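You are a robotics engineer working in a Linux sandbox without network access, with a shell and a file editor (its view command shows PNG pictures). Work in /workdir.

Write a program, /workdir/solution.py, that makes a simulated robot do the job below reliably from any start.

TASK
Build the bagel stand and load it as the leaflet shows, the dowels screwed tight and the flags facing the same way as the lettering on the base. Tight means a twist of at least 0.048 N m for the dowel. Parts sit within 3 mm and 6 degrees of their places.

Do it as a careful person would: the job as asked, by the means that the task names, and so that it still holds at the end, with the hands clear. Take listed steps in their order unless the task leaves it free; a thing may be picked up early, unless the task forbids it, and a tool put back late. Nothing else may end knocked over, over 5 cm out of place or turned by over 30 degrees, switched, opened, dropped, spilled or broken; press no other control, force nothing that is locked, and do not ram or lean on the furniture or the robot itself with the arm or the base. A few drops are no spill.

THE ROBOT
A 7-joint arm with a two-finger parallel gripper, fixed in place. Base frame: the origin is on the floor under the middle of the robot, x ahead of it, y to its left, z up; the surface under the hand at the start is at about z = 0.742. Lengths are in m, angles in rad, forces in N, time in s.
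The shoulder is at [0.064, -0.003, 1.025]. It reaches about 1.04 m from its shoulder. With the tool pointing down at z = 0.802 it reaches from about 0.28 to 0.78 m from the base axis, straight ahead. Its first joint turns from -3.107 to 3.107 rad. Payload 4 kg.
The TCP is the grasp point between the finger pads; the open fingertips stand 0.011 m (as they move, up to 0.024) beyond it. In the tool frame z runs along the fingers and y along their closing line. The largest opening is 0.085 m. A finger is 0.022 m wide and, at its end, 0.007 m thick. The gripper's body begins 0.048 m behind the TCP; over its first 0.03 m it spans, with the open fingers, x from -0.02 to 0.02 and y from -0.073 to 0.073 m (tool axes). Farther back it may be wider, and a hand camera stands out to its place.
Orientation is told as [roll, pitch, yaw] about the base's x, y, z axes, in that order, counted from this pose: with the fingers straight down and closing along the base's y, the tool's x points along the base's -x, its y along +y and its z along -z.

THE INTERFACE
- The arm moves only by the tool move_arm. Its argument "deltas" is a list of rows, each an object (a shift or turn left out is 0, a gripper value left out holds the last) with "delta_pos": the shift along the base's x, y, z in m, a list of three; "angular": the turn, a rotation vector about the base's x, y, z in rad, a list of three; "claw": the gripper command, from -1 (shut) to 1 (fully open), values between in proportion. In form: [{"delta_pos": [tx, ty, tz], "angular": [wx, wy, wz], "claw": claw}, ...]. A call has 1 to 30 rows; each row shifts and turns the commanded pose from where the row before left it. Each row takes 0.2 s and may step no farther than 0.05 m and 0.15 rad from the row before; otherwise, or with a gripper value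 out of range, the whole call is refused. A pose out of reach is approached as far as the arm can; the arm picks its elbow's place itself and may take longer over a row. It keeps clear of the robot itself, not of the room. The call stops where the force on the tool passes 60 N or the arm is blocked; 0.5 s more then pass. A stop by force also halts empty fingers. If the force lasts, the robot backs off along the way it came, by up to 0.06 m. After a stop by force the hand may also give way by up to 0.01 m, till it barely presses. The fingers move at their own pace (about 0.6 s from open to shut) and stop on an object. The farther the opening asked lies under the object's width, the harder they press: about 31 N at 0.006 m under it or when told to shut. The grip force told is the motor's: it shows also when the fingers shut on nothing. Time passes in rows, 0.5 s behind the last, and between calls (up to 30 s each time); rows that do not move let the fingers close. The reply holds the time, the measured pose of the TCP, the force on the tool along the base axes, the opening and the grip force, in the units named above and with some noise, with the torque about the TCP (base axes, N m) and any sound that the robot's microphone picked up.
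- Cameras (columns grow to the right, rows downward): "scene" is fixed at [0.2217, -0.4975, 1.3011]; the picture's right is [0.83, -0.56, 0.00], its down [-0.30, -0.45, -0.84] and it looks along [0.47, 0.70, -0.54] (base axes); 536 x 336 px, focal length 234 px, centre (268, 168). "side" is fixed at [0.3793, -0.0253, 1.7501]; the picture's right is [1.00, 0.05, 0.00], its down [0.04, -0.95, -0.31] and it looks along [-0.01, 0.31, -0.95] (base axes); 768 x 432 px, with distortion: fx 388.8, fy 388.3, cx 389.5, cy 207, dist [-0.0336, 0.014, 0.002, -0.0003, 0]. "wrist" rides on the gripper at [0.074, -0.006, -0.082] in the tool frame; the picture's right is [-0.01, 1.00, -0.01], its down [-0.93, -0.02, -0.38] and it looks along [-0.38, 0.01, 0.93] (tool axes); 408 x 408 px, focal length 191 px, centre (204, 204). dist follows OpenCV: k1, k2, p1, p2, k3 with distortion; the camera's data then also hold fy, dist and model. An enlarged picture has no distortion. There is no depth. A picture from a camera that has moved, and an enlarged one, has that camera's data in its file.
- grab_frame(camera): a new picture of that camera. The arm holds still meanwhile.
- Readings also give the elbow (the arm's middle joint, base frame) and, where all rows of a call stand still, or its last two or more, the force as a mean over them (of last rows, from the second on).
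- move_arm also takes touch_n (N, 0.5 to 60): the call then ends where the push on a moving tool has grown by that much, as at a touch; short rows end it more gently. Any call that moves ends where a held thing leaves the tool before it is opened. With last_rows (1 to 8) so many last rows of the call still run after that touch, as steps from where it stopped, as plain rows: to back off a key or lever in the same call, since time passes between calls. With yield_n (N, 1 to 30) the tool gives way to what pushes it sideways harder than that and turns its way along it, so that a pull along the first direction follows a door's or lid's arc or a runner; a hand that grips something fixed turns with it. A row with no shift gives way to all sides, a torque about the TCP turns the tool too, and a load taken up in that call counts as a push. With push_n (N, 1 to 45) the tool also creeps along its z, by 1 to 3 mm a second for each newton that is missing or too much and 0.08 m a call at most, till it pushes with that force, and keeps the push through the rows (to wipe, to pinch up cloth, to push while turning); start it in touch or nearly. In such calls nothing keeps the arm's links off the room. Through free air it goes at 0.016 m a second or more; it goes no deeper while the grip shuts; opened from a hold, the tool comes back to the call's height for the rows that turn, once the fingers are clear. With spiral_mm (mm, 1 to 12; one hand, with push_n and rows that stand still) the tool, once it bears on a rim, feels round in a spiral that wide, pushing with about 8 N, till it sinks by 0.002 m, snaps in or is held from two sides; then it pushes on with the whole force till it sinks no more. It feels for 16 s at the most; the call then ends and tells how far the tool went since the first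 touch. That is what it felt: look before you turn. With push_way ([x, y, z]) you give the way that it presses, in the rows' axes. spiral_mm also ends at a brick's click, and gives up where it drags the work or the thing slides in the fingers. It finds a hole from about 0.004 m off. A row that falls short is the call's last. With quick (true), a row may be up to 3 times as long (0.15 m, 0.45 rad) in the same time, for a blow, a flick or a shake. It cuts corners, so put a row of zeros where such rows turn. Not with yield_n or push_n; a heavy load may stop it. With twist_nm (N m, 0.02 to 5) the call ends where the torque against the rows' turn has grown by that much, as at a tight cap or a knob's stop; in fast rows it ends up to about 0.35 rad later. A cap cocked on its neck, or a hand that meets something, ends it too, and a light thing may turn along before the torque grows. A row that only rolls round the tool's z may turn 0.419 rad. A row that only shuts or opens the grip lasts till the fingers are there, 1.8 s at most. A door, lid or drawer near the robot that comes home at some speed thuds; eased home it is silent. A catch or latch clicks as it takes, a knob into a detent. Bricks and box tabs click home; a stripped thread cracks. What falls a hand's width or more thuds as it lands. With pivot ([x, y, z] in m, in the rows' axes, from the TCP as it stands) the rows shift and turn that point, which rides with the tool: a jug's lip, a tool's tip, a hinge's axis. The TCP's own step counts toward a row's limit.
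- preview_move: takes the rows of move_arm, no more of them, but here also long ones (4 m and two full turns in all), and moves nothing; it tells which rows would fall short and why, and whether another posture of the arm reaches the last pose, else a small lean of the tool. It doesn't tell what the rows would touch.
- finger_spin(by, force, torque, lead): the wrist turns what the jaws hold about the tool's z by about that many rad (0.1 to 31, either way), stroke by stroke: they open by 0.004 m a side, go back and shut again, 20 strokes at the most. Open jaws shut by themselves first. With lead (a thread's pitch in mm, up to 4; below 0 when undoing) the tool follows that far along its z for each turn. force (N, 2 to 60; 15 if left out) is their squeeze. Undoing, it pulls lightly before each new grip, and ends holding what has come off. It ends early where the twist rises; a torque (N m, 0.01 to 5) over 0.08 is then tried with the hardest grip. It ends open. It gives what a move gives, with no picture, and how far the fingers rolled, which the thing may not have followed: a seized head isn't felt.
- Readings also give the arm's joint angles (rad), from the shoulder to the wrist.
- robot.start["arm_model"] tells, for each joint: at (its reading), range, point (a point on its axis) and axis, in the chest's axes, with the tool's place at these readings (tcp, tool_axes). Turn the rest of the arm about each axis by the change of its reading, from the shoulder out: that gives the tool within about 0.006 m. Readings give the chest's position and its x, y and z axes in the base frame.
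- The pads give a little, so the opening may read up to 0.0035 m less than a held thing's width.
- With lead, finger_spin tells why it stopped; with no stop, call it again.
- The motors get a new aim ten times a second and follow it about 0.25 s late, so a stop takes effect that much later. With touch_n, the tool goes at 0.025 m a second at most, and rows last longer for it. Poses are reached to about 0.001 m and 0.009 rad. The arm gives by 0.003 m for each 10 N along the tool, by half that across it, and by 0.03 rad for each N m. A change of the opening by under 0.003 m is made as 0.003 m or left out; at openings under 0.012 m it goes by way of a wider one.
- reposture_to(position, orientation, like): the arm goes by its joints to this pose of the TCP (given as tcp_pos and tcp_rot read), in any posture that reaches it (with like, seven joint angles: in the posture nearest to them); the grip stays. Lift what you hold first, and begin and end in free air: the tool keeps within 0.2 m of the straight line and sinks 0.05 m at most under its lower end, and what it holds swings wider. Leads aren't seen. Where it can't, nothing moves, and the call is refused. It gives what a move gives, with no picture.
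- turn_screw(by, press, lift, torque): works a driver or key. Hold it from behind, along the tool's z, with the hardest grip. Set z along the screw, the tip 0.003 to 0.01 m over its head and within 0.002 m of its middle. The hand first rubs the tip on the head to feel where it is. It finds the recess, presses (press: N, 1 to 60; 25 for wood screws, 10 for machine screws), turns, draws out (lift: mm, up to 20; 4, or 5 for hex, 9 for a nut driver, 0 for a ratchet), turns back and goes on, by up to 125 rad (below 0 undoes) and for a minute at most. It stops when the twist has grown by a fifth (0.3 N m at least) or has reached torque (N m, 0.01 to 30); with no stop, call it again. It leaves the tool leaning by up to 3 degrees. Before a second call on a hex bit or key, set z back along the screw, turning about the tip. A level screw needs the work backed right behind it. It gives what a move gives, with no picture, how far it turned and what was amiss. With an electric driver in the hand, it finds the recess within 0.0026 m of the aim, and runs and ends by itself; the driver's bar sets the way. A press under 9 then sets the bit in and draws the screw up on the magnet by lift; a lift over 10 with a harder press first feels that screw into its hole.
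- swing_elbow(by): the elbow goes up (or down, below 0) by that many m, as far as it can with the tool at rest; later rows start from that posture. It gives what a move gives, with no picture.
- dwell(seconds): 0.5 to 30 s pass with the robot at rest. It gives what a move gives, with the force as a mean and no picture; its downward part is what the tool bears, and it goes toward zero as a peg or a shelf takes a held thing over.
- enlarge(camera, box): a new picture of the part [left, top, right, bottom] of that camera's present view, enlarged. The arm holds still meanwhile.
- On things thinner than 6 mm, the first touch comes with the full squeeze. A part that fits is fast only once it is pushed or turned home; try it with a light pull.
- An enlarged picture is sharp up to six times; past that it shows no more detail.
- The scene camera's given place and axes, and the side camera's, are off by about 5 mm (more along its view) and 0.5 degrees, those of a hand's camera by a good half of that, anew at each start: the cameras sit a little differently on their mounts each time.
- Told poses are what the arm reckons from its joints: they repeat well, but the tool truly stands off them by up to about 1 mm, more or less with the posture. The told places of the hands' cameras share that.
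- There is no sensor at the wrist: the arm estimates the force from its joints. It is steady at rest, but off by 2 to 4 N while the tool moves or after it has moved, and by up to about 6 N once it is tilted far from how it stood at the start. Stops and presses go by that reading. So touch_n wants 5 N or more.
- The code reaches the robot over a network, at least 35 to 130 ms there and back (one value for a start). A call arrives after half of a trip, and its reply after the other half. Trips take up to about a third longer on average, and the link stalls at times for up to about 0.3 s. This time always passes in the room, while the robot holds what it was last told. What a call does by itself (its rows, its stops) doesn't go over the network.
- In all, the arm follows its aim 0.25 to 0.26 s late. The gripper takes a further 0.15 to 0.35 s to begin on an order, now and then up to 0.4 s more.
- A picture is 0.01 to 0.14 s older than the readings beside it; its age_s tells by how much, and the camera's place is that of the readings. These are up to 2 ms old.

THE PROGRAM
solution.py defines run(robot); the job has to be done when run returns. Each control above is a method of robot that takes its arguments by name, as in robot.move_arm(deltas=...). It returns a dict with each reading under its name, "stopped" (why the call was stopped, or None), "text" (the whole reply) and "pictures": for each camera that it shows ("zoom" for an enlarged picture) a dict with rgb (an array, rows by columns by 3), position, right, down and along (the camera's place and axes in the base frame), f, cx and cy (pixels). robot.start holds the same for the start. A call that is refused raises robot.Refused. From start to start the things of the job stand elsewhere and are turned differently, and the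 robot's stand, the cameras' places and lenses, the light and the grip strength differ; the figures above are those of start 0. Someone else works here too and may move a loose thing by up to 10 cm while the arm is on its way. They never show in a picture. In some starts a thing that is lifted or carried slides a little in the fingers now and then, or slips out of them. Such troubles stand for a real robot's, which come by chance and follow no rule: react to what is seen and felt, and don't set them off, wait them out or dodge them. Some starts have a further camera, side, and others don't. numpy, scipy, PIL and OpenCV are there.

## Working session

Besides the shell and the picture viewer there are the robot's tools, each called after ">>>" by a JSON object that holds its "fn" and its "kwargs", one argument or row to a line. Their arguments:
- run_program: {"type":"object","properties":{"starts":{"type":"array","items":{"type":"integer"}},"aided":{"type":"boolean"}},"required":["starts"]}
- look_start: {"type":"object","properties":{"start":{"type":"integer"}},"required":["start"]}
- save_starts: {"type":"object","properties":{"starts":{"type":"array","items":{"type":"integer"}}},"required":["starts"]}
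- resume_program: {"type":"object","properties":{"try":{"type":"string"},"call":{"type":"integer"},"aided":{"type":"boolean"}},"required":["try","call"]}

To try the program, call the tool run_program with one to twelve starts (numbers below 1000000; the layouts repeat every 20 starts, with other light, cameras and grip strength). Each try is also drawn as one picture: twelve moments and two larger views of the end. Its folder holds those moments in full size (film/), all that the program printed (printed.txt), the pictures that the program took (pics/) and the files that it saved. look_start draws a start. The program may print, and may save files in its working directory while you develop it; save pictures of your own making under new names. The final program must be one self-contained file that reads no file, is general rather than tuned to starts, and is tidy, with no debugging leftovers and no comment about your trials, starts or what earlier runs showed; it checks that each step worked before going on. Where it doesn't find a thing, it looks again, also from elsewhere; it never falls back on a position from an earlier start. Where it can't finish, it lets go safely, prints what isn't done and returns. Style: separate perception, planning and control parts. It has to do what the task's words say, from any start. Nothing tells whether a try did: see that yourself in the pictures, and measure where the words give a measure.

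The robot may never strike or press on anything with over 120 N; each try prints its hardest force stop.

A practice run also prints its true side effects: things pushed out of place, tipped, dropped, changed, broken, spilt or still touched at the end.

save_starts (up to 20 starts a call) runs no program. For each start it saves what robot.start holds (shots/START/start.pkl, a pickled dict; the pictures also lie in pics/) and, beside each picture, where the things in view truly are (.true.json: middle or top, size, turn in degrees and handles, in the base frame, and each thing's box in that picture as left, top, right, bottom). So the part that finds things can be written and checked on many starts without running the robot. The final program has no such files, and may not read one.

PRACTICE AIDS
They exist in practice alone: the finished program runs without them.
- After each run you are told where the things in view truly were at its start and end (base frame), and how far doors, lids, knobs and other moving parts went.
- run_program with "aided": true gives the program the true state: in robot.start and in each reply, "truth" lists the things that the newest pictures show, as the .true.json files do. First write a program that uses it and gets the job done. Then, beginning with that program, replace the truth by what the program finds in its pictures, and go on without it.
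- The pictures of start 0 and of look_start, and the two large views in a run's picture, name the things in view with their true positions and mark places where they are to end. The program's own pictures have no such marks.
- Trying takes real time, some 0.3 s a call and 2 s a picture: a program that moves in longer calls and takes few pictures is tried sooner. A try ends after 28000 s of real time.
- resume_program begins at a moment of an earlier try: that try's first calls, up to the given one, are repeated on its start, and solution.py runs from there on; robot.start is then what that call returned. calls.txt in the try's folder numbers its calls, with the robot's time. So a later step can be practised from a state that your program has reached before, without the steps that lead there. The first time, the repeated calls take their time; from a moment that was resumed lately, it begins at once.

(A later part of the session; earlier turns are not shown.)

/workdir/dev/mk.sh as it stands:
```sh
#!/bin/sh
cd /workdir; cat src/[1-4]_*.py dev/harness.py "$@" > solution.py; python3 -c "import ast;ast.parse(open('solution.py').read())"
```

```bash
cd /workdir && cat src/4_control.py
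```

```text
# ========================================================================= control

DOWN_AXES = np.diag([-1.0, 1.0, -1.0])
ATTEMPTS = 6
TIGHTENING_TORQUE = 0.07
SOFT_GRIP, LEAST_FIRM_GRIP = 0.8, 3.0
# Misfits, in tolerances: those that get a part straightened at each look, and the most that
# measuring errors can explain.
NOTABLE_MISFITS, MOST_MISFIT = (0.65, 0.75, 0.9), 1.5
# How far a part is aimed off, ahead and sideways, at each try to get it into place.
FEELING_AIMS = 0.002 * np.array([(0, 0), (0, 0), (1, 0), (-1, 0), (0, 0), (0, 1), (0, -1), (0, 0),
                                 (2, 0), (-2, 0), (0, 0)])
# How far past its entry a part is lowered by feel, and how far it must get to count as entered.
ENTRY_DEPTHS = dict(dowel=(0.012, 0.005), collar=(0.018, 0.014), bagel=(0.018, 0.014),
                    flag=(0.022, 0.007))
SURVEY_SHIFTS = 0, 0.15, -0.15
# Bearings from that of the base, and distances from the shoulder.
SEARCH_SPOTS = (0, 0.5), (0, 0.72), (0.45, 0.6), (-0.45, 0.6), (0.8, 0.6), (-0.8, 0.6)
# The hand's roll, lean and height over the base.
CALIBRATION_STATIONS = (2, 0, 0.18), (0, 0.5, 0.2), (-2, 0, 0.18), (-1, 0.3, 0.22), (1, 0.3, 0.22)


class Setback(Exception):
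    """A step went wrong in a way that another attempt may mend."""


class Arm:
    """Moves the arm and the gripper, and keeps their latest readings."""

    def __init__(self, robot, reach):
        self.robot, self.reach, self.state = robot, reach, robot.start

    @property
    def pose(self):
        axes = Rotation.from_euler("xyz", self.state["tcp_rot"]).as_matrix() @ DOWN_AXES
        return pose_of(self.state["tcp_pos"], axes)

    @property
    def opening(self):
        return self.state["opening"]

    @property
    def squeeze(self):
        return self.state["finger_force"]

    @property
    def posture(self):
        return np.array(self.state["joint angles"])

    def mean_squeeze(self, level):
        """The grip force, averaged till it is clear on which side of a level it lies."""
        readings = [self.squeeze]
        while len(readings) < 6 and abs(np.mean(readings) - level) * len(readings) < 0.65:
            self.state = self.robot.dwell(seconds=0.5)
            readings.append(self.squeeze)
        return np.mean(readings)

    def is_at(self, goal, distance, angle):
        return is_near(self.pose, goal, distance, angle)

    def follow(self, way, **options):
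        """Go through closely spaced poses. Tells whether nothing stopped the arm."""
        rows = [dict(delta_pos=(b - a)[:3, 3].tolist(),
                     angular=turn_vector(b[:3, :3] @ a[:3, :3].T).tolist())
                for a, b in itertools.pairwise([self.pose, *way, way[-1]])]
        for first in range(0, len(rows), 30):
            self.state = self.robot.move_arm(deltas=rows[first:first + 30], **options)
            if self.state["stopped"]:
                return False
        return True

    def slide(self, goal, step=0.02, **options):
        return self.follow(line_between(self.pose, goal, step, 0.1), **options)

    def take_posture(self, posture):
        """Go there by the joints or, where that is refused, along the same way in rows."""
        pose = self.reach.tool_pose(posture)
        angles = Rotation.from_matrix(pose[:3, :3] @ DOWN_AXES).as_euler("xyz")
        try:
            self.state = self.robot.reposture_to(
                position=pose[:3, 3].tolist(), orientation=angles.tolist(), like=posture.tolist())
        except self.robot.Refused:
            way = map(self.reach.tool_pose, postures_between(self.posture, posture, 0.06))
            return self.follow([step for leg in itertools.pairwise([self.pose, *way])
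                                for step in line_between(*leg, 0.03, 0.1)])
        return not self.state["stopped"]

    def swing(self, postures):
        return all(self.take_posture(posture)
                   for leg in itertools.pairwise([self.posture, *postures])
                   for posture in postures_between(*leg, 1.2))

    def travel(self, route, goal):
        return ((self.is_at(route.lifted, 0.003, 1) or self.slide(route.lifted, 0.03))
                and self.swing(route.postures[1:])
                and (self.is_at(goal, 0.003, 0.02) or self.slide(goal, 0.03)))

    def rise(self, height, step=0.02):
        return self.slide(shifted(self.pose, height * UP), step)

    def settle(self, goal):
        """Take out what is left of the error after a move through free air."""
        for _ in range(2):
            if not self.is_at(goal, 0.0005, 0.005):
                self.slide(goal)

    def set_opening(self, width):
        claw = float(np.clip(2 * width / MAX_OPENING - 1, -1, 1))
        self.state = self.robot.move_arm(deltas=[dict(claw=claw)] * 2)
        if self.state["stopped"]:
            self.state = self.robot.move_arm(deltas=[dict(claw=claw)] * 2)

    def screw_in(self):
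        """Spin what stands between the fingers. Tells whether it took the tightening torque."""
        self.state = self.robot.finger_spin(by=28, force=15, torque=TIGHTENING_TORQUE,
                                            lead=THREAD_LEAD_MM)
        return "torque asked" in (self.state["stopped"] or "")


class Camera:
    """Takes enlarged pictures with the hand's camera and returns them as views."""

    def __init__(self, robot, arm):
        self.robot, self.arm = robot, arm
        picture = robot.grab_frame(camera="wrist")["pictures"]["wrist"]
        self.mount = inverse(arm.pose) @ told_pose(picture)
        self.f, self.size = picture["f"], min(picture["rgb"].shape[:2])
        self.centre = np.array([picture["cx"], picture["cy"]])
        self.mount_error, self.cast = np.eye(4), None

    def _enlarge(self, left, top, side):
        box = [int(left), int(top), int(left) + int(side), int(top) + int(side)]
        picture = self.robot.enlarge(camera="wrist", box=box)["pictures"]["zoom"]
        hand = [apply(self.arm.pose, piece) for piece in finger_pieces(self.arm.opening) + [PALM]]
        cast = paper_colour(picture["rgb"]) if self.cast is None else self.cast
        return View(picture, self.mount_error, cast, hand)

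    def wide(self):
        """Two views that cover what the camera sees beyond the fingers."""
        side = int(0.68 * self.size)
        return [self._enlarge(left, 0, side) for left in (0, self.size - side)]

    def close_up(self, points, margin):
        """A view that just holds these points and a margin round them."""
        local = apply(inverse(self.arm.pose @ self.mount @ self.mount_error), points).reshape(-1, 3)
        depth = np.maximum(local[:, 2:], 0.02)
        low, high = [np.clip(self.centre + self.f * pick((local[:, :2] + side) / depth, axis=0),
                             0, self.size) for pick, side in ((np.min, -margin), (np.max, margin))]
        side = np.clip(np.max(high - low), self.size / 6, 0.9 * self.size)
        return self._enlarge(*np.clip((low + high - side) / 2, 0, self.size - side), side)


class Pilot:
    """Takes the hand and its camera from place to place, clear of what is on the table."""

    def __init__(self, robot):
        self.scene, self.reach = Scene(), Reach(robot.start)
        self.arm = Arm(robot, self.reach)
        self.camera = Camera(robot, self.arm)
        self.planner = Planner(self.scene, self.reach, self.camera.mount)

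    def go(self, goal, load=None):
        """Travel through free air; a load is given in the tool frame."""
        arm = self.arm
        if not arm.travel(self.planner.route(arm.pose, arm.posture, goal, arm.opening, load), goal):
            raise Setback(f"the arm stopped on its way ({arm.state['stopped']})")
        if not arm.is_at(goal, 0.004, 0.03):
            self.reach.failed.append(goal)
            raise Setback("a pose is out of reach")

    def look_at(self, points, margin, slant, **options):
        """Go where the camera sees these points well, and take a view of them."""
        pose = self.planner.viewpoint(points[::len(points) // 24 + 1], slant, self.arm.pose,
                                      self.arm.opening, **options)
        if pose is None:
            raise Setback("there is no place to look from")
        self.go(pose)
        return self.camera.close_up(points, margin)

    def look_around(self, points, margin, slant, count=2, **options):
        """Views of these points from directions well apart."""
        views = []

        def side_cost(side):
            used = np.array([bearing(view.eye - points.mean(axis=0)) for view in views])
            return 3 * np.sum(np.abs(np.abs(wrap(side - used)) - (1.7 if count == 2 else 2.0)))

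        for _ in range(count):
            views.append(self.look_at(points, margin, slant, side_cost=side_cost, **options))
        return views

    def hover(self, azimuth, far=False):
        """Go high over the near or the far part of the table."""
        radius, height, pitch = (0.68, 0.42, 0.1) if far else (0.55, 0.46, -0.25)
        azimuth = min(azimuth, MOST_AZIMUTH - 0.07)
        eye = self.reach.spot(azimuth, radius, self.scene.table + height)
        self.go(self.planner.camera_at(eye, azimuth, pitch))


class Scout:
    """Looks for things, and keeps the scene up to date with what it sees."""

    def __init__(self, pilot):
        self.pilot, self.scene, self.reach = pilot, pilot.scene, pilot.reach
        self.camera, self.planner = pilot.camera, pilot.planner
        self.ahead = self.reach.azimuth(pilot.arm.pose[:3, 3])

    def sight_holes(self, base_pose, scale, doubt):
        sightings = []
        for number, hole in enumerate(hole_places(base_pose, scale)):
            view = self.camera.close_up(hole, doubt + 0.008)
            pixel = find_insert(view, hole, doubt)
            if pixel is not None:
                sightings.append((view, number, pixel))
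        return sightings

    def search_base(self):
        """A rough pose of the bare base and sightings of its three holes."""
        for offset in (0, -0.6, 0.6, -0.3, 0.3, -1.0, 1.0):
            self.pilot.hover(self.ahead + offset)
            views = self.camera.wide()
            for guess in base_candidates(views, views[0].eye, TABLE_GUESS, base_shape(), 0.55):
                sightings = self.sight_holes(guess.pose, 1.0, 0.028)
                if len(sightings) == 3:
                    return guess.pose, sightings
        raise Setback("the base is nowhere to be seen")

    def measure_base(self):
        """Locate the base and calibrate the camera, by the holes as seen from several sides."""
        guess, sightings = self.search_base()
        pose, scale, _, _ = calibrate(sightings, guess)
        azimuth = self.reach.azimuth(pose[:3, 3])
        for count, (roll, lean, height) in enumerate(CALIBRATION_STATIONS, 1):
            over = pose[:3, 3] + height * UP - 0.08 * lean * toward(azimuth + roll)
            self.pilot.go(pose_of(over, hand_axes(azimuth + roll, lean)))
            sightings += self.sight_holes(pose, scale, 0.018)
            pose, scale, mount_error, miss = calibrate(sightings, guess)
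            if miss > 0.0015:
                raise Setback("the views of the base's holes disagree")
            self.camera.mount_error = mount_error
            if count >= 3 and len(sightings) >= 14 - count:
                self.scene.set_base(pose, scale)
                self.ahead = azimuth
                return
        raise Setback("the base's holes are seen too seldom")

    def track_base(self, views):
        """Make sure that the stand is where it was, or else locate it anew."""
        scene, known = self.scene, self.scene.base
        seen = refine(known, [view.without(scene.fitted) for view in views], BASE_SLACK)
        if seen.match > FAIR_MATCH and np.abs(seen.points - known.points).max() < 0.004:
            return
        guesses = base_candidates(views, known.position, scene.table, known.shape, 0.25)
        seen = max([seen] + [refine(guess, views, BASE_SLACK) for guess in guesses],
                   key=lambda base: base.match - level_distance(base.pose, known.pose))
        seen = fit(seen, self.pilot.look_around(seen.points, 0.02, 0.3), BASE_SLACK / 2)
        if seen.match < 0.35:
            raise Setback("the stand is nowhere to be seen")
        reversed_ends = seen.pose[:3, 0] @ known.pose[:3, 0] < 0
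        scene.set_base(seen.spun(np.pi * reversed_ends).pose, scene.scale)

    def find_parts(self, views, middle, radius, doubted):
        """Bring the scene's loose parts round a point into line with these views.

        Doubted parts are kept only if they are seen again. Parts in new places are strays.
        """
        scene, before = self.scene, self.scene.loose
        views = [view.without(scene.fitted + scene.strays) for view in views]
        scene.loose = [old for old in before
                       if old.stray or not (old in doubted or is_gone(old, views))]
        chart = TableMap(views, middle, radius)
        found = [thing for part in kit_parts(scene.shapes)
                 if scene.missing(part) and (part.kind != "dowel" or len(views) > 1)
                 for thing in find_standing(chart, part, scene.table)
                 if distance_outside(scene.base.points[:, :2], thing.middle[None]) > 0]
        for part in found:
            if scene.stages and not part.hidden_under:
                part.stray = not any(overlap(part, old) for old in before)
        scene.note(found)

    def survey(self, shift=0.0):
        """Look over the whole table and note the loose parts anew. Returns the views."""
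        views = []
        for offset, far in ((-0.55, False), (-0.3, True), (0.3, True), (0.55, False), (0, False)):
            self.pilot.hover(self.ahead + shift + offset, far)
            views += self.camera.wide()
        if self.camera.cast is None:
            self.camera.cast = np.median([view.cast for view in views], axis=0)
            for view in views:
                view.cast = self.camera.cast
        self.track_base(views)
        self.find_parts(views, self.scene.base.position, 0.6, self.scene.loose)
        return views

    def read_leaflet(self):
        for shift in SURVEY_SHIFTS:
            readings = [leaflet for view in self.survey(shift)
                        for leaflet in read_leaflets(view, self.scene.table)]
            if readings:
                leaflet = max(readings, key=lambda leaflet: leaflet.match)
                self.scene.board, self.scene.stages = leaflet.board, job_stages(leaflet)
                return
        raise Setback("the leaflet is nowhere to be seen")

    def find_front(self):
        """Turn the base's frame so that the lettered side is its front."""
        base, scores = self.scene.base, {}
        for side in (1, -1):
            face, outward = side_face(base, side), bearing(side * base.pose[:3, 1])
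            view = self.pilot.look_at(face[::23, ::20].reshape(-1, 3), 0.012, 0.55, distance=0.36,
                                      side_cost=lambda side: 4 * abs(wrap(side - outward)))
< truncated lines 314-376 >
                    yield step, part

    def inspect(self, step):
        """The step's part as two views show it on the stand, or None if it isn't there."""
        seat, post = self.scene.seat(step), self.scene.post(step.post)
        with self.scene.assuming(seat):
            views = self.pilot.look_around(np.vstack([seat.points, post.position]), 0.02, 0.6)
        seen = fit_seated(seat, post, views)
        return seen if seen.match > FAIR_MATCH else None


class Fitter:
    """Takes parts in the hand and fits them to the stand."""

    def __init__(self, pilot):
        self.pilot, self.scene, self.reach = pilot, pilot.scene, pilot.reach
        self.arm, self.camera, self.planner = pilot.arm, pilot.camera, pilot.planner
        self.taken = None  # the part in the hand, where it was before
        self.grip = None

    @property
    def load(self):
        """The part in the hand, in the tool frame."""
        return replace(self.taken, pose=inverse(self.grip.hand), hidden_under=0.0)

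    @property
    def held(self):
        return self.load.at(self.arm.pose @ self.load.pose)

    def holds(self):
        return (abs(self.arm.opening - self.grip.width) < 0.0025 + 0.12 * self.grip.width
                and (self.taken.kind == "bagel" or self.arm.squeeze > LEAST_FIRM_GRIP))

    def squeeze_softly(self, width):
        """Close on soft food a little farther each time, till the grip just carries it.

        The jaws take no small steps, and they drive hard where they stall a millimetre short of
        their order. So each try starts from a wider opening and aims barely under the last.
        """
        opening = 0.99 * width
        while opening > 0.88 * width:
            self.arm.set_opening(opening)
            squeeze = self.arm.mean_squeeze(SOFT_GRIP)
            if squeeze > SOFT_GRIP:
                return
            opening -= 0.0002 if squeeze > SOFT_GRIP / 2 else 0.0004
            self.arm.set_opening(opening + 0.005)
        raise Setback("the fingers find nothing between them")

    def grasp(self, part, grip):
        """Look once more from just over the part, then close the fingers on it."""
        arm = self.arm
        arm.set_opening(grip.opening)
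        self.pilot.go(backed_off(grip.hand_at(part)))
        self.scene.forget(part)
        self.scene.last_handled = part.middle
        close = self.camera.close_up(part.points, 0.012).without(self.scene.posts)
        part = fit(part, [close], slack(0.002, 0.0003, yaw=0.05))
        if part.match < 0.5:
            raise Setback("the part is no longer where it was")
        hand = grip.hand_at(part)
        arm.slide(backed_off(hand, 0.8))
        arm.slide(hand, 0.004, touch_n=7)
        if not arm.is_at(hand, 0.003, 0.03):
            self.reach.failed.append(hand)
            raise Setback("the fingers met something on their way down")
        if part.kind == "bagel":
            self.squeeze_softly(grip.width)
        else:
            arm.set_opening(max(grip.width - 0.005, grip.width / 3))
        self.taken, self.grip = part, grip

    def take(self, part, grip):
        self.grasp(part, grip)
        if not (self.holds() and self.arm.rise(APPROACH, 0.01) and self.holds()):
            raise Setback("the part isn't in the hand")

    def let_go(self):
        self.scene.last_handled = self.held.middle
        self.arm.set_opening(max(np.ptp(self.load.points[:, 1]) + 0.008, 0.026))
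        self.taken = self.grip = None

    def set_down(self, placed):
        """Leave the held part in a pose on the table, and draw the fingers back from it."""
        arm, hand = self.arm, placed.pose @ self.grip.hand
        self.pilot.go(shifted(hand, APPROACH * UP), self.load)
        arm.slide(shifted(hand, 0.0005 * UP), 0.004, touch_n=7)
        self.let_go()
        self.scene.loose.append(placed)
        arm.slide(shifted(arm.pose, -APPROACH * hand[:3, 2]), 0.01)

    def put_back(self):
        """Set down what the hand holds where it came from, and lift the hand clear."""
        if self.taken and self.measure_load():
            self.set_down(self.taken)
        if self.taken:
            self.let_go()
        if self.arm.pose[2, 3] < self.scene.table + TRAVEL_HEIGHT + APPROACH:
            self.arm.rise(APPROACH)

    def drag(self, part, hand, shift):
        """Bear lightly on a part with the shut fingers, and slide it over the table."""
        arm = self.arm
        arm.set_opening(0.001)
        self.pilot.go(backed_off(hand))
        arm.slide(backed_off(hand, 0.3), 0.005, touch_n=6)
        if not arm.slide(shifted(hand, -0.018 * UP), 0.0015, touch_n=6):
            arm.slide(shifted(arm.pose, shift), 0.004, push_n=7, push_way=[0, 0, -1])
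        arm.rise(APPROACH)
        self.scene.forget(part)
        self.scene.loose.append(replace(part, pose=shifted(part.pose, 0.8 * shift), stray=True))

    def rearrange(self, part):
        """Bring a part into the open and as upright as it gets. Tells whether there was a way."""
        if plan := self.planner.clearing(part):
            self.take(*plan)
            _, placed = self.planner.resting_place(self.taken, self.grip)
            self.set_down(replace(placed, stray=True, hidden_under=0.0) if placed else self.taken)
        elif part.kind != "bagel" and part.stray and (plan := self.planner.drag(part)):
            self.drag(part, *plan)
        return bool(plan)

    def measure_load(self, view=None):
        """Correct the held part's pose in the hand from a view. Tells whether it is there."""
        held = self.held
        seen = fit_held(held, view or self.camera.close_up(held.points, 0.014), self.arm.pose)
        if seen.match > 0.4:
            self.grip = replace(self.grip, hand=inverse(seen.pose) @ self.arm.pose)
        return self.holds() and (seen.match > 0.4 or held.kind != "bagel")

    def sight_entry(self, step, view):
        """Where the view shows the hole or the post's top that the step's part goes to."""
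        entry = self.scene.entry(step)
        if step.kind == "dowel":
            pixel = find_insert(view, entry, 0.008)
            return None if pixel is None else view.on_level(pixel, entry[2])
        top = replace(self.scene.post(step.post), hidden_under=entry[2] - 0.025)
        seen = fit(top, [view.without([self.held])], slack(0.002))
        return seen.position if seen.match > 0.45 else None

    def line_up(self, step):
        """Bring the held part near its place, and measure both in one view. Gives the delivery."""
        entry = self.scene.entry(step)
        for _ in range(3):
            planned = self.grip
            _, delivery = self.planner.delivery(step, planned, self.arm.posture)
            if delivery is None:
                raise Setback("the part can't be brought to its place as it is held")
            seated = delivery.seated
            self.pilot.go(delivery.waiting, self.load)
            view = self.camera.close_up(np.vstack([self.held.points, entry]), 0.014)
            if not self.measure_load(view):
                raise Setback("the part has left the hand")
            seen = self.sight_entry(step, view)
            if seen is not None and is_near(planned.hand, self.grip.hand, 0.004, 0.06):
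                return replace(delivery, seated=seated.at(shifted(seated.pose, seen - entry)))
        raise Setback("the stand isn't where it was")

    def poise(self, pose):
        """Hold the part at this pose, however it has slid in the fingers."""
        for _ in range(3):
            aimed = self.grip.hand
            if not (self.arm.slide(pose @ aimed) and self.measure_load()):
                raise Setback("the part has left the hand")
            self.arm.settle(pose @ self.grip.hand)
            if is_near(aimed, self.grip.hand, 0.0015, 0.02):
                return

    def thread_on(self, step, delivery, offset):
        """Lower the part through its entry, aiming off by an offset. Tells whether it went."""
        arm, seated = self.arm, shifted(delivery.seated.pose, offset)
        depth = self.scene.entry(step)[2] - delivery.seated.points[:, 2].min()
        aim, enough = ENTRY_DEPTHS[step.kind]
        self.poise(shifted(seated, (depth + 0.013) * UP))
        home = seated @ self.grip.hand
        arm.slide(shifted(home, (depth - aim) * UP), 0.0015, touch_n=6)
        sunk = home[2, 3] + depth - arm.pose[2, 3]
        entered = sunk > enough
        if sunk < 0:  # it touched early, so it has slid down in the fingers
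            self.grip = replace(self.grip, hand=shifted(self.grip.hand, -sunk * UP))
        if entered and delivery.seated.is_ring:
            low = shifted(home, (delivery.drop + 0.0015) * UP)
            if arm.slide(low, 0.005, touch_n=9):
                arm.settle(low)
        if entered:
            self.let_go()
        arm.rise(max(home[2, 3] + depth + 0.02 - arm.pose[2, 3], APPROACH * entered))
        return entered

    def put(self, step):
        """Line the held part up by sight and lower it into place; feel round if it sticks."""
        for ahead, sideways in FEELING_AIMS:
            delivery, across = self.line_up(step), self.arm.pose[:3, 1]
            if self.thread_on(step, delivery, ahead * np.cross(UP, across) + sideways * across):
                return
        raise Setback("the part doesn't go on")

    def tighten(self, step):
        """Grasp the dowel that stands in its hole from straight above, and screw it tight."""
        arm, post = self.arm, self.scene.post(step.post)
        loose = post.at(shifted(post.pose, THREAD_TRAVEL * UP))
        hand = pose_of(loose.position - 0.01 * UP, hand_axes(self.reach.azimuth(post.position)))
        arm.set_opening(0.036)
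        with self.scene.assuming(loose):
            self.pilot.go(shifted(hand, APPROACH * UP))
        arm.settle(shifted(hand, APPROACH * UP))
        view = self.camera.close_up(loose.points, 0.015)
        if fit(loose, [view], slack(0.003, 0.002, 0.03)).match < 0.4:
            raise Setback("the dowel doesn't stand in its hole")
        if not arm.slide(hand, 0.005, touch_n=7):
            raise Setback("the fingers met something on their way down")
        tight = any(arm.screw_in() and arm.screw_in() for _ in range(5))
        arm.set_opening(0.03)
        arm.rise(APPROACH)
        if not tight:
            raise Setback("the dowel doesn't come tight")

    def straighten(self, step, part):
        """Grasp a part that is on the stand but not in its seat, and move it there."""
        if plan := self.planner.grasp(part, step):
            correction = turned_like(self.scene.seat(step), part).pose @ inverse(part.pose)
            self.grasp(*plan)
            hand = shifted(correction @ self.taken.pose @ self.grip.hand, 0.001 * UP)
            if self.arm.slide(hand, 0.003, touch_n=7):
                self.arm.settle(hand)
            self.let_go()
            self.arm.rise(APPROACH)


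class Job:
    """Finds the kit, then takes the leaflet's steps one by one and checks each."""

    def __init__(self, robot):
        self.robot, self.pilot = robot, Pilot(robot)
        self.scene, self.scout, self.fitter = self.pilot.scene, Scout(self.pilot), Fitter(self.pilot)
        self.under_way = None  # the step whose part was taken last, till it is found in place

    def persist(self, action):
        """Try something till it works, with the hand freed after each setback."""
        for attempt in range(ATTEMPTS):
            try:
                if attempt:
                    self.fitter.put_back()
                return action(attempt)
            except (Setback, self.robot.Refused) as setback:
                reason = str(setback)
        raise Setback(reason)

    def prepare(self, _attempt):
        self.scout.measure_base()
        self.scout.read_leaflet()
        self.scout.find_front()

    def fetch(self, steps):
        """Take a part for one of the steps, and tell which. An awkward one is rearranged first."""
        for _ in range(ATTEMPTS):
            awkward = []
            for step, part in self.scout.parts_for(steps):
                if plan := self.pilot.planner.grasp(part, step):
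                    self.fitter.take(*plan)
                    return step
                if not part.stray:
                    awkward.append(part)
                elif self.fitter.rearrange(part):
                    break
            else:
                if not any(map(self.fitter.rearrange, awkward)):
                    break
        raise Setback("no part for the next step is found within the hand's reach")

    def adjust(self, step):
        """Look at a step's part on the stand, and set it right where it is off. Gives the part."""
        part = self.scout.inspect(step)
        for notable in NOTABLE_MISFITS:
            if part and step.kind != "dowel" and self.scene.misfit(step, part) > notable:
                self.fitter.straighten(step, part)
                part = self.scout.inspect(step)
        return part

    def readjust(self):
        """Set right those parts on the stand that a falling part may have struck."""
        for step in self.scene.exposed_steps:
            self.scene.done.remove(step)
            try:
                self.adjust(step)
            finally:
                self.scene.done.append(step)

    def finish(self, step):
        """Tighten the step's part if it is a dowel, and see that it is in its place."""
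        if step.kind == "dowel":
            self.fitter.tighten(step)
        part = self.adjust(step)
        if part is None or self.scene.misfit(step, part) > MOST_MISFIT:
            raise Setback(f"the {step} isn't in its place")
        self.scene.done.append(step)
        self.under_way = None

    def advance(self, attempt):
        """Get one more step done. After a setback, first see how things stand."""
        if attempt:
            self.scout.survey(SURVEY_SHIFTS[(attempt - 1) % len(SURVEY_SHIFTS)])
            if not (self.under_way and self.scout.inspect(self.under_way)):
                self.under_way = None
                self.scout.round_up()
                if self.scene.strays:
                    self.readjust()
        if not self.under_way:
            self.under_way = self.fetch(self.scene.open_stages[0])
            self.fitter.put(self.under_way)
        self.finish(self.under_way)

    def run(self):
        try:
            self.persist(self.prepare)
            while self.scene.open_stages:
                self.persist(self.advance)
            print("The stand is built and loaded.")
        except Setback as setback:
            left = ", ".join(str(step) for stage in self.scene.open_stages for step in stage)
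            print(f"Stopped because {setback}. Not done: {left or 'the whole stand'}.")
        with suppress(Setback, self.robot.Refused):
            self.fitter.put_back()
            self.pilot.hover(self.scout.ahead)


def run(robot):
    Job(robot).run()
```

```bash
cd /workdir && cat dev/harness.py dev/lg.sh dev/res.py
```

```text
# ---- dev harness
import pickle, time, inspect, sys, traceback, zlib, base64
LOG=[]; EXTRA={}; FITS=[]; NOTES=[]; CALLS=[0]; JOB=[]; OUT=open('log.txt','w'); STATES={}
np.set_printoptions(precision=4,suppress=True,linewidth=200)
def log(*a): print('[%d]'%CALLS[0],*a,file=OUT,flush=True)
def note(*a): log('NOTE',*a); NOTES.append('[%d] '%CALLS[0]+' '.join(map(str,a)))
METHODS={n:c for c in (Pilot,Scout,Fitter,Job) for n,f in c.__dict__.items() if inspect.isfunction(f) and n[0]!='_'}
def where(n=3):
    f=sys._getframe(2); o=[]
    while f:
        nm=f.f_code.co_name
        if nm in METHODS and nm not in('look_at','look_around','advance','persist','run','prepare','go','hover'): o.append(nm)
        f=f.f_back
    return '<'.join(o[:n])
class Spy:
    def __init__(s,r): s.r=r; s.start=r.start; s.Refused=r.Refused; s.truth=r.start.get('truth')
    def __getattr__(s,n):
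        def call(**k):
            try: o=getattr(s.r,n)(**k)
            except s.Refused as e: (log if n=='reposture_to' else note)('REFUSED',n,str(e)[:30]); raise
            CALLS[0]+=1; s.truth=o.get('truth')
            if 'tcp_pos' in o:
                short=[x for x in o if 'reach' in x]; snd=[(x,o[x]) for x in o if 'sound' in x or 'heard' in x]
                log(n,where(1),len(k.get('deltas',[])),{a:b for a,b in k.items() if a!='deltas'} or '','t%.0f'%o['clock'],np.array(o['tcp_pos']),'F',np.round(o['force'],1),'op %.4f %.1fN'%(o['opening'],o['finger_force']),'q',np.round(o['joint angles'],1),o['stopped'] or '',short or '',snd or '',o.get('fingers rolled',''))
                if short or snd or (o['stopped'] and n!='finger_spin' and where(1)!='thread_on'): note(where(1),(o['stopped'] or '')[:40],short and 'SHORT' or '',snd or '')
            return o
        return call
_enl=Camera._enlarge
def _enlarge(self,*a):
    v=_enl(self,*a); v.index=len(LOG)
    LOG.append(dict(v.picture,tag=where(1),H=self.arm.pose,opening=self.arm.opening,me=self.mount_error,cast=v.cast,truth=self.robot.truth,call=CALLS[0]))
    log('pic',v.index,where(1)); return v
Camera._enlarge=_enlarge
_fit=fit
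def fit(g,views,spread):
    t=_fit(g,views,spread); w=where(1)
    if w not in('find_parts','find_stray'):
        FITS.append(dict(tag=w,kind=g.kind,colour=g.colour,guess=g.pose,pose=t.pose,match=t.match,hid=g.hidden_under,views=[v.index for v in views],spread=spread,call=CALLS[0]))
        log('fit',w,g.kind,g.colour,'m %.2f'%t.match,'d',((t.position-g.position)*1e3).round(1),'rot',np.degrees(turn_vector(t.pose[:3,:3]@g.pose[:3,:3].T)).round(1),t.position)
    return t
def traced(name):
    f=getattr(METHODS[name],name)
    def g(self,*a,**k):
        try: r=f(self,*a,**k)
        except Setback as e:
            if not hasattr(e,'seen'): e.seen=1; note('SETBACK',name,e)
            raise
        if name=='grasp': log('CHOSE',a[0].kind,a[0].colour,a[0].position,'m %.2f tilt %.2f'%(a[0].match,tilt_of(a[0].pose)),'lean %.2f w %.3f op %.3f skew %.1f'%(a[1].lean,a[1].width,a[1].opening,a[1].skew))
        if name=='examine': log('STRAYS',[(t.colour,'%.2f'%t.match,t.middle.round(3).tolist(),round(np.degrees(tilt_of(t.pose)))) for t in self.scene.strays])
        if name=='rearrange': note('REARRANGE',a[0].kind,r)
        if name=='straighten': note('STRAIGHTEN',a[0].kind,'%.2f'%self.scene.misfit(*a))
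        if name=='inspect' and r: log('MISFIT',a[0],'%.2f'%self.scene.misfit(a[0],r))
        if name=='survey': log('LOOSE',[(t.colour,round(t.match,2)) for t in self.scene.loose])
        if name=='squeeze_softly': log('SOFT %.4f %.1f'%(self.arm.opening,self.arm.squeeze))
        if name=='sight_entry': log('entry',None if r is None else ((r-self.scene.entry(a[0]))*1e3).round(1))
        if name in('prepare','advance'):
            sc=self.scene; STATES[CALLS[0]]=dict(pose=sc.base.pose,scale=sc.scale,me=self.pilot.camera.mount_error,cast=self.pilot.camera.cast,stages=[[tuple(vars(s).values()) for s in st] for st in sc.stages],done=[tuple(vars(s).values()) for s in sc.done],
                loose=[(t.kind,t.colour,t.pose,t.match,t.hidden_under) for t in sc.loose],fix=[tuple(vars(s).values()) for s in sc.board],cups=[tuple(vars(s).values()) for s in sc.cups],area=list(sc.work_area)); log('STATE saved',len(sc.done))
        return r
    setattr(METHODS[name],name,g)
for _n in METHODS: traced(_n)
_init=Job.__init__
def __init(self,r): _init(self,r); JOB.append(self)
Job.__init__=__init
def restore(j,blob):
    d=pickle.loads(zlib.decompress(base64.b64decode(blob))); sc=j.scene; sc.set_base(d['pose'],d['scale']); j.pilot.camera.mount_error=d['me']; j.pilot.camera.cast=d['cast']; j.scout.ahead=j.pilot.reach.azimuth(sc.base.position)
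    sc.stages=[[Step(*s) for s in st] for st in d['stages']]; sc.done=[Step(*s) for s in d['done']]; sc.loose=[Thing(k,c,sc.shapes[k],p,m,h) for k,c,p,m,h in d['loose']]
    sc.board=[Solid(*s) for s in d['fix'][-2:]]; sc.cups=[Solid(*s) for s in d['cups']]; sc.work_area=d['area']
run2=run
def run(robot):
    t0=time.process_time()
    try: run2(Spy(robot))
    except Exception: note('CRASH',traceback.format_exc()[-500:])
    finally:
        j=JOB[-1]
        if j.scene.base: EXTRA.update(pose=j.scene.base.pose,scale=j.scene.scale,table=j.scene.table,seats=[(str(s),s.kind,s.colour,j.scene.seat(s).pose) for st in j.scene.stages for s in st])
        EXTRA.update(me=j.pilot.camera.mount_error,mount=j.pilot.camera.mount,start={k:v for k,v in robot.start.items() if k!='pictures'},fits=FITS,states=STATES,notes=NOTES)
        pickle.dump(LOG,open('d.pkl','wb')); pickle.dump(EXTRA,open('x.pkl','wb'))
        print('done',len(j.scene.done) if j.scene else None,'cpu %.0f'%(time.process_time()-t0),'; '.join(NOTES)[-500:])
#!/bin/sh
# compact log: run pattern
grep -E "$2" /workdir/runs/$1/log.txt | sed -E 's/ q \[[^]]*\]//; s/move_arm //; s/\[ +/[/g; s/ +\]/]/g; s/  +/ /g; s/\{.by.: 28[^}]*\}//; s/the twist at the wrist rose to the/TW/' | cut -c1-${3:-150}
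# usage: res.py RUN NDONE [extra files]: builds solution.py that resumes from the state with NDONE steps done; prints the call
import sys,pickle,zlib,base64,os
x=pickle.load(open('/workdir/runs/%s/x.pkl'%sys.argv[1],'rb'))
c=[k for k,v in x['states'].items() if len(v['done'])==int(sys.argv[2])][0]
open('/tmp/res.py','w').write('\nBLOB=%r\ndef run2(robot):\n    j=Job(robot); restore(j,BLOB); j.prepare=lambda a:None; MAIN(j)\ndef MAIN(j): j.run() if hasattr(j,"run") else j.build()\n'%base64.b64encode(zlib.compress(pickle.dumps(x['states'][c]))))
os.system('/workdir/dev/mk.sh /tmp/res.py '+' '.join(sys.argv[3:])); print('resume at call',c+x.get('first',0))
```

```bash
cd /workdir && sed -n 312,380p src/4_control.py
```

```text
            view = self.pilot.look_at(face[::23, ::20].reshape(-1, 3), 0.012, 0.55, distance=0.36,
                                      side_cost=lambda side: 4 * abs(wrap(side - outward)))
            scores[side] = lettering_score(view, face)
        if scores[1] > scores[-1]:
            self.scene.base = base.spun(np.pi)

    def find_stray(self, views, part, spot, reach):
        scene = self.scene
        return find_tumbled(views, part, scene.base, scene.fitted + scene.loose, spot, reach)

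    def examine(self, guess):
        """Look at a stray from three sides, and note how it lies if it is there."""
        scene = self.scene
        scene.forget(guess)
        with scene.assuming(guess):
            views = self.pilot.look_around(guess.points, 0.04, 0.55, 3)
        seen = self.find_stray(views, guess, guess.middle, 0.025 + np.ptp(guess.points, axis=0).max() / 2)
        seen = levelled(right_way_round(seen, views), (scene.table, scene.base.position[2]))
        scene.note([replace(seen, stray=True)])

    def search(self, spot):
        """Look round a spot for the parts that aren't accounted for, however they lie."""
        scene, spot = self.scene, np.append(spot[:2], self.scene.table)
        views = self.pilot.look_around(spot[None], 0.2, 0.45, 3, distance=0.42)
        for part in scene.unaccounted:
            guesses = sorted((self.find_stray(views, part, spot + shift, 0.1)
                              for shift in corners((-0.1, 0.1), (-0.1, 0.1), (0,))),
                             key=lambda guess: -guess.match)
            for guess in spread_out(guesses, 2, 0.03):
                if guess.match > 0.4 and alike(part, scene.unaccounted):
                    self.examine(guess)

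    def round_up(self):
        """Look closely at strays and doubtful parts, and search for those not accounted for."""
        scene = self.scene
        for part in [part for part in scene.loose if part.stray or part.match < SURE_MATCH]:
            with suppress(Setback):
                self.revisit(part)
        spots = [] if scene.last_handled is None else [scene.last_handled]
        spots += [self.reach.spot(self.ahead + turned, radius, 0) for turned, radius in SEARCH_SPOTS]
        for spot in spots:
            if scene.unaccounted:
                with suppress(Setback):
                    self.search(spot)

    def revisit(self, known):
        """Look closely at where a part was last seen."""
        if known.stray:
            self.examine(known)
            return
        if known.kind == "dowel":
            views = self.pilot.look_around(known.points, 0.05, 0.6)
        else:
            views = [self.pilot.look_at(known.points, 0.1, 0.25, distance=0.33)]
        self.find_parts(views, known.middle, 0.16, [old for old in self.scene.loose if overlap(old, known)])

    def parts_for(self, steps):
        """Pairs of one of these steps and a part for it, each freshly looked at in its turn."""
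        scene = self.scene
        needed = {part: step for step in reversed(steps) for part in alike(step, scene.loose)}
        for known, step in sorted(needed.items(), key=lambda pair: self.planner.rank(pair[0])):
            self.revisit(known)
            for part in alike(step, scene.loose):
                if norm(part.middle - known.middle) < (0.06 if part.stray else 0.02):
                    scene.work_area.append(part.position[:2])
                    yield step, part

    def inspect(self, step):
        """The step's part as two views show it on the stand, or None if it isn't there."""
```

>>> {"fn": "run_program", "kwargs": {
  "starts": [56,58,61,62]
}}

```text
start 56: the program ran to its end; ended at 1898 s after 880 calls; force stops 0; side effects: none; picture: runs/048_start56/film.png
truly, at the start (base frame, m): collar middle [0.203, 0.468, 0.747], turned 13.0 degrees; plain mini bagel middle [0.502, 0.572, 0.75], turned -3.0 degrees; plain mini bagel middle [0.046, 0.6, 0.75], turned -172.0 degrees; plain mini bagel middle [0.117, 0.546, 0.75], turned 23.0 degrees; plain flag middle [0.663, 0.374, 0.764], turned -29.0 degrees; collar middle [0.11, 0.692, 0.747], turned -109.0 degrees; cocoa mini bagel middle [0.221, 0.625, 0.75], turned 133.0 degrees; cocoa mini bagel middle [0.291, 0.37, 0.75], turned -130.0 degrees; cocoa flag middle [0.644, 0.492, 0.764], turned -45.0 degrees; collar middle [0.581, 0.286, 0.747], turned -125.0 degrees; green tea mini bagel middle [0.562, 0.424, 0.75], turned 129.0 degrees; green tea mini bagel middle [0.489, 0.209, 0.75], turned 24.0 degrees; green tea mini bagel middle [0.51, 0.328, 0.75], turned 83.0 degrees; green tea flag middle [0.389, 0.395, 0.764], turned 47.0 degrees; dowel middle [0.257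, 0.802, 0.815], turned -155.0 degrees; dowel middle [0.272, 0.761, 0.815], turned -155.0 degrees
truly, at the end (base frame, m): collar middle [0.309, 0.589, 0.775], turned -41.0 degrees; plain mini bagel middle [0.308, 0.589, 0.837], turned -1.0 degrees; plain mini bagel middle [0.309, 0.589, 0.816], turned 116.0 degrees; plain mini bagel middle [0.308, 0.591, 0.794], turned -35.0 degrees; plain flag middle [0.309, 0.59, 0.904], turned 140.0 degrees; collar middle [0.441, 0.481, 0.775], turned -145.0 degrees; cocoa mini bagel middle [0.375, 0.533, 0.816], turned 109.0 degrees; cocoa mini bagel middle [0.375, 0.534, 0.794], turned 174.0 degrees; cocoa flag middle [0.375, 0.535, 0.904], turned -39.0 degrees; collar middle [0.376, 0.535, 0.775], turned -84.0 degrees; green tea mini bagel middle [0.442, 0.481, 0.837], turned 148.0 degrees; green tea mini bagel middle [0.44, 0.481, 0.794], turned 23.0 degrees; green tea mini bagel middle [0.442, 0.481, 0.816], turned 87.0 degrees; green tea flag middle [0.441, 0.481, 0.904], turned -40.0 degrees; dowel middle [0.441, 0.481, 0.826], turned 126.0 degrees; dowel middle [0.375, 0.535, 0.826], turned 158.0 degrees
The stand is built and loaded.
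done 17 cpu 87 [306] SETBACK grasp the part is no longer where it was; [572] STRAIGHTEN bagel 0.74; [605] STRAIGHTEN bagel 0.77; [799] STRAIGHTEN bagel 0.72

start 58: the program ran to its end; ended at 1817 s after 772 calls; force stops 0; side effects: none; picture: runs/048_start58/film.png
truly, at the start (base frame, m): collar middle [0.528, 0.142, 0.738], turned 49.0 degrees; plain mini bagel middle [0.42, 0.534, 0.742], turned -92.0 degrees; plain mini bagel middle [0.292, 0.327, 0.742], turned 25.0 degrees; plain mini bagel middle [0.223, 0.409, 0.742], turned -110.0 degrees; plain flag middle [0.349, 0.265, 0.756], turned 139.0 degrees; collar middle [0.125, 0.637, 0.738], turned -103.0 degrees; cocoa mini bagel middle [0.438, 0.189, 0.742], turned 82.0 degrees; cocoa mini bagel middle [0.532, 0.482, 0.742], turned 23.0 degrees; cocoa flag middle [0.664, 0.364, 0.756], turned 23.0 degrees; collar middle [0.546, 0.3, 0.738], turned 134.0 degrees; green tea mini bagel middle [0.474, 0.089, 0.742], turned -76.0 degrees; green tea mini bagel middle [0.206, 0.537, 0.742], turned 30.0 degrees; green tea mini bagel middle [0.122, 0.463, 0.742], turned 58.0 degrees; green tea flag middle [0.57, 0.37, 0.756], turned -44.0 degrees; dowel middle [0.306, 0.702, 0.809], turned -140.0 degrees; dowel middle [0.338, 0.663, 0.809], turned -140.0 degrees
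truly, at the end (base frame, m): collar middle [0.306, 0.481, 0.768], turned 51.0 degrees; plain mini bagel middle [0.304, 0.482, 0.833], turned -105.0 degrees; plain mini bagel middle [0.305, 0.482, 0.787], turned 87.0 degrees; plain mini bagel middle [0.305, 0.482, 0.81], turned 175.0 degrees; plain flag middle [0.305, 0.481, 0.902], turned 137.0 degrees; collar middle [0.437, 0.361, 0.768], turned -161.0 degrees; cocoa mini bagel middle [0.372, 0.421, 0.787], turned 53.0 degrees; cocoa mini bagel middle [0.371, 0.421, 0.81], turned -6.0 degrees; cocoa flag middle [0.371, 0.422, 0.902], turned 138.0 degrees; collar middle [0.372, 0.421, 0.768], turned 121.0 degrees; green tea mini bagel middle [0.438, 0.361, 0.787], turned 15.0 degrees; green tea mini bagel middle [0.439, 0.362, 0.833], turned 18.0 degrees; green tea mini bagel middle [0.439, 0.36, 0.81], turned -45.0 degrees; green tea flag middle [0.437, 0.361, 0.902], turned 138.0 degrees; dowel middle [0.438, 0.361, 0.821], turned 17.0 degrees; dowel middle [0.371, 0.421, 0.821], turned 31.0 degrees
The stand is built and loaded.
done 17 cpu 98 [568] STRAIGHTEN bagel 0.95; [640] line_up stopped in row 4: the held thing left th  [('heard', 'thud')]; [640] SETBACK go the arm stopped on its way (stopped in row 4: the held thing left the tool; the commanded pose is now the measured one); [715] REARRANGE flag True

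start 61: the program ran to its end; ended at 1636 s after 762 calls; force stops 0; side effects: none; picture: runs/048_start61/film.png
truly, at the start (base frame, m): collar middle [0.387, 0.649, 0.742], turned 3.0 degrees; plain mini bagel middle [0.463, 0.454, 0.745], turned 179.0 degrees; plain mini bagel middle [0.397, 0.776, 0.745], turned -62.0 degrees; plain mini bagel middle [0.464, 0.131, 0.745], turned 131.0 degrees; plain flag middle [0.561, 0.473, 0.758], turned -76.0 degrees; collar middle [0.249, 0.351, 0.742], turned 57.0 degrees; cocoa mini bagel middle [0.352, 0.289, 0.745], turned 142.0 degrees; cocoa mini bagel middle [0.158, 0.47, 0.745], turned -99.0 degrees; cocoa flag middle [0.557, 0.387, 0.758], turned -4.0 degrees; collar middle [0.368, 0.189, 0.742], turned 54.0 degrees; green tea mini bagel middle [0.572, 0.231, 0.745], turned -98.0 degrees; green tea mini bagel middle [0.485, 0.295, 0.745], turned -2.0 degrees; green tea mini bagel middle [0.169, 0.56, 0.745], turned 28.0 degrees; green tea flag middle [0.465, 0.591, 0.758], turned 81.0 degrees; dowel middle [0.215, 0.718, 0.809], turned -154.0 degrees; dowel middle [0.236, 0.676, 0.809], turned -154.0 degrees
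truly, at the end (base frame, m): collar middle [0.355, 0.429, 0.77], turned -3.0 degrees; plain mini bagel middle [0.289, 0.481, 0.81], turned -158.0 degrees; plain mini bagel middle [0.288, 0.48, 0.831], turned -39.0 degrees; plain mini bagel middle [0.289, 0.482, 0.788], turned -146.0 degrees; plain flag middle [0.289, 0.48, 0.897], turned -38.0 degrees; collar middle [0.422, 0.378, 0.77], turned -9.0 degrees; cocoa mini bagel middle [0.356, 0.429, 0.788], turned -151.0 degrees; cocoa mini bagel middle [0.355, 0.429, 0.81], turned -151.0 degrees; cocoa flag middle [0.355, 0.428, 0.897], turned -38.0 degrees; collar middle [0.288, 0.481, 0.77], turned 153.0 degrees; green tea mini bagel middle [0.422, 0.378, 0.81], turned -14.0 degrees; green tea mini bagel middle [0.422, 0.378, 0.788], turned 19.0 degrees; green tea mini bagel middle [0.421, 0.378, 0.831], turned -10.0 degrees; green tea flag middle [0.422, 0.377, 0.897], turned 142.0 degrees; dowel middle [0.422, 0.377, 0.82], turned -13.0 degrees; dowel middle [0.288, 0.481, 0.82], turned 6.0 degrees
The stand is built and loaded.
done 17 cpu 94 [223] SETBACK fetch no part for the next step is found within the hand's reach; [561] STRAIGHTEN bagel 1.13; [690] SETBACK fetch no part for the next step is found within the hand's reach

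start 62: the program ran to its end; ended at 1661 s after 742 calls; force stops 0; side effects: none; picture: runs/048_start62/film.png
truly, at the start (base frame, m): collar middle [0.156, 0.401, 0.754], turned 115.0 degrees; plain mini bagel middle [0.131, 0.654, 0.757], turned -62.0 degrees; plain mini bagel middle [0.245, 0.372, 0.757], turned -63.0 degrees; plain mini bagel middle [0.498, 0.415, 0.757], turned 20.0 degrees; plain flag middle [0.467, 0.482, 0.771], turned 157.0 degrees; collar middle [0.073, 0.456, 0.754], turned -65.0 degrees; cocoa mini bagel middle [0.316, 0.655, 0.757], turned -61.0 degrees; cocoa mini bagel middle [0.038, 0.615, 0.757], turned -172.0 degrees; green tea flag middle [0.383, 0.649, 0.771], turned -47.0 degrees; collar middle [0.106, 0.543, 0.754], turned 147.0 degrees; green tea mini bagel middle [0.328, 0.319, 0.757], turned 161.0 degrees; green tea mini bagel middle [0.447, 0.296, 0.757], turned -168.0 degrees; green tea mini bagel middle [0.509, 0.195, 0.757], turned 106.0 degrees; cocoa flag middle [0.434, 0.578, 0.771], turned -131.0 degrees; dowel middle [0.135, 0.775, 0.822], turned -116.0 degrees; dowel middle [0.179, 0.754, 0.822], turned -116.0 degrees
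truly, at the end (base frame, m): collar middle [0.226, 0.527, 0.783], turned 42.0 degrees; plain mini bagel middle [0.226, 0.527, 0.823], turned -91.0 degrees; plain mini bagel middle [0.225, 0.527, 0.801], turned -121.0 degrees; plain mini bagel middle [0.225, 0.526, 0.845], turned 66.0 degrees; plain flag middle [0.225, 0.527, 0.912], turned 152.0 degrees; collar middle [0.301, 0.485, 0.783], turned -139.0 degrees; cocoa mini bagel middle [0.3, 0.486, 0.823], turned -33.0 degrees; cocoa mini bagel middle [0.301, 0.484, 0.801], turned 128.0 degrees; green tea flag middle [0.301, 0.485, 0.912], turned -29.0 degrees; collar middle [0.376, 0.443, 0.783], turned 114.0 degrees; green tea mini bagel middle [0.376, 0.443, 0.801], turned -138.0 degrees; green tea mini bagel middle [0.376, 0.443, 0.823], turned -106.0 degrees; green tea mini bagel middle [0.376, 0.443, 0.845], turned -178.0 degrees; cocoa flag middle [0.375, 0.443, 0.912], turned 150.0 degrees; dowel middle [0.376, 0.443, 0.834], turned -110.0 degrees; dowel middle [0.301, 0.484, 0.834], turned -83.0 degrees
The stand is built and loaded.
done 17 cpu 88 [320] STRAIGHTEN bagel 0.71; [641] take stopped in row 7: the held thing left th  ; [641] SETBACK take the part isn't in the hand
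```

```bash
cd /workdir && for s in 56 58 61 62; do echo == $s; dev/lg.sh 048_start$s 'MISFIT' | awk '{printf "%s ", $NF}'; echo; done; dev/lg.sh 048_start61 'NOTE|LOOSE|STRAYS' 260; dev/lg.sh 048_start56 'NOTE|LOOSE|STRAYS' 260
```

```text
== 56
0.08 0.08 0.05 0.38 0.42 0.32 0.55 0.40 0.58 0.57 0.51 0.74 0.77 0.34 0.62 0.38 0.72 0.51 0.19 0.19 0.26 
== 58
0.04 0.04 0.05 0.09 0.17 0.19 0.34 0.36 0.40 0.27 0.15 0.16 0.95 0.50 0.29 0.11 0.16 0.53 0.42 0.12 0.15 0.16 
== 61
0.02 0.04 0.02 0.24 0.21 0.25 0.22 0.26 0.38 0.11 0.36 1.13 0.28 0.32 0.34 0.27 0.21 0.41 0.31 0.37 0.31 0.19 0.23 
== 62
0.06 0.04 0.07 0.40 0.28 0.35 0.71 0.64 0.43 0.28 0.18 0.49 0.56 0.29 0.21 0.26 0.51 0.38 0.28 0.18 0.26 0.26 
[34] LOOSE [('brown', 1.0), ('lime', 0.99), ('brown', 0.98), ('beech', 0.95), ('lime', 0.92), ('white', 0.9), ('red', 0.9), ('white', 0.9), ('green', 0.88), ('yellow', 0.86), ('lime', 0.86), ('white', 0.84), ('beech', 0.74), ('golden', 0.73), ('golden', 0.73),
[223] NOTE SETBACK fetch no part for the next step is found within the hand's reach
[238] LOOSE [('brown', 1.0), ('lime', 0.99), ('brown', 0.98), ('lime', 0.93), ('red', 0.92), ('white', 0.91), ('lime', 0.87), ('yellow', 0.8), ('green', 0.76), ('golden', 0.76), ('golden', 0.7), ('golden', 0.68)]
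[244] STRAYS [('white', '0.96', [0.249, 0.35, 0.741], 0)]
[254] STRAYS [('white', '0.97', [0.249, 0.35, 0.741], 0)]
[561] NOTE STRAIGHTEN bagel 1.13
[690] NOTE SETBACK fetch no part for the next step is found within the hand's reach
[705] LOOSE [('green', 0.77)]
[711] STRAYS [('green', '0.83', [0.466, 0.591, 0.758], 0)]
[740] STRAYS [('green', '0.93', [0.465, 0.591, 0.758], 0)]
[34] LOOSE [('beech', 0.93), ('white', 0.91), ('brown', 0.88), ('beech', 0.86), ('lime', 0.86), ('brown', 0.85), ('beech', 0.85), ('yellow', 0.83), ('white', 0.82), ('lime', 0.8), ('lime', 0.78), ('white', 0.76), ('golden', 0.73), ('green', 0.71), ('red', 0.71
[306] NOTE SETBACK grasp the part is no longer where it was
[325] LOOSE [('lime', 0.88), ('lime', 0.86), ('lime', 0.85), ('brown', 0.85), ('yellow', 0.81), ('golden', 0.75), ('green', 0.73), ('golden', 0.7), ('golden', 0.7), ('red', 0.69)]
[331] STRAYS [('lime', '0.97', [0.431, 0.261, 0.75], 0)]
[347] STRAYS [('lime', '0.85', [0.432, 0.261, 0.75], 0)]
[572] NOTE STRAIGHTEN bagel 0.74
[605] NOTE STRAIGHTEN bagel 0.77
[799] NOTE STRAIGHTEN bagel 0.72
```

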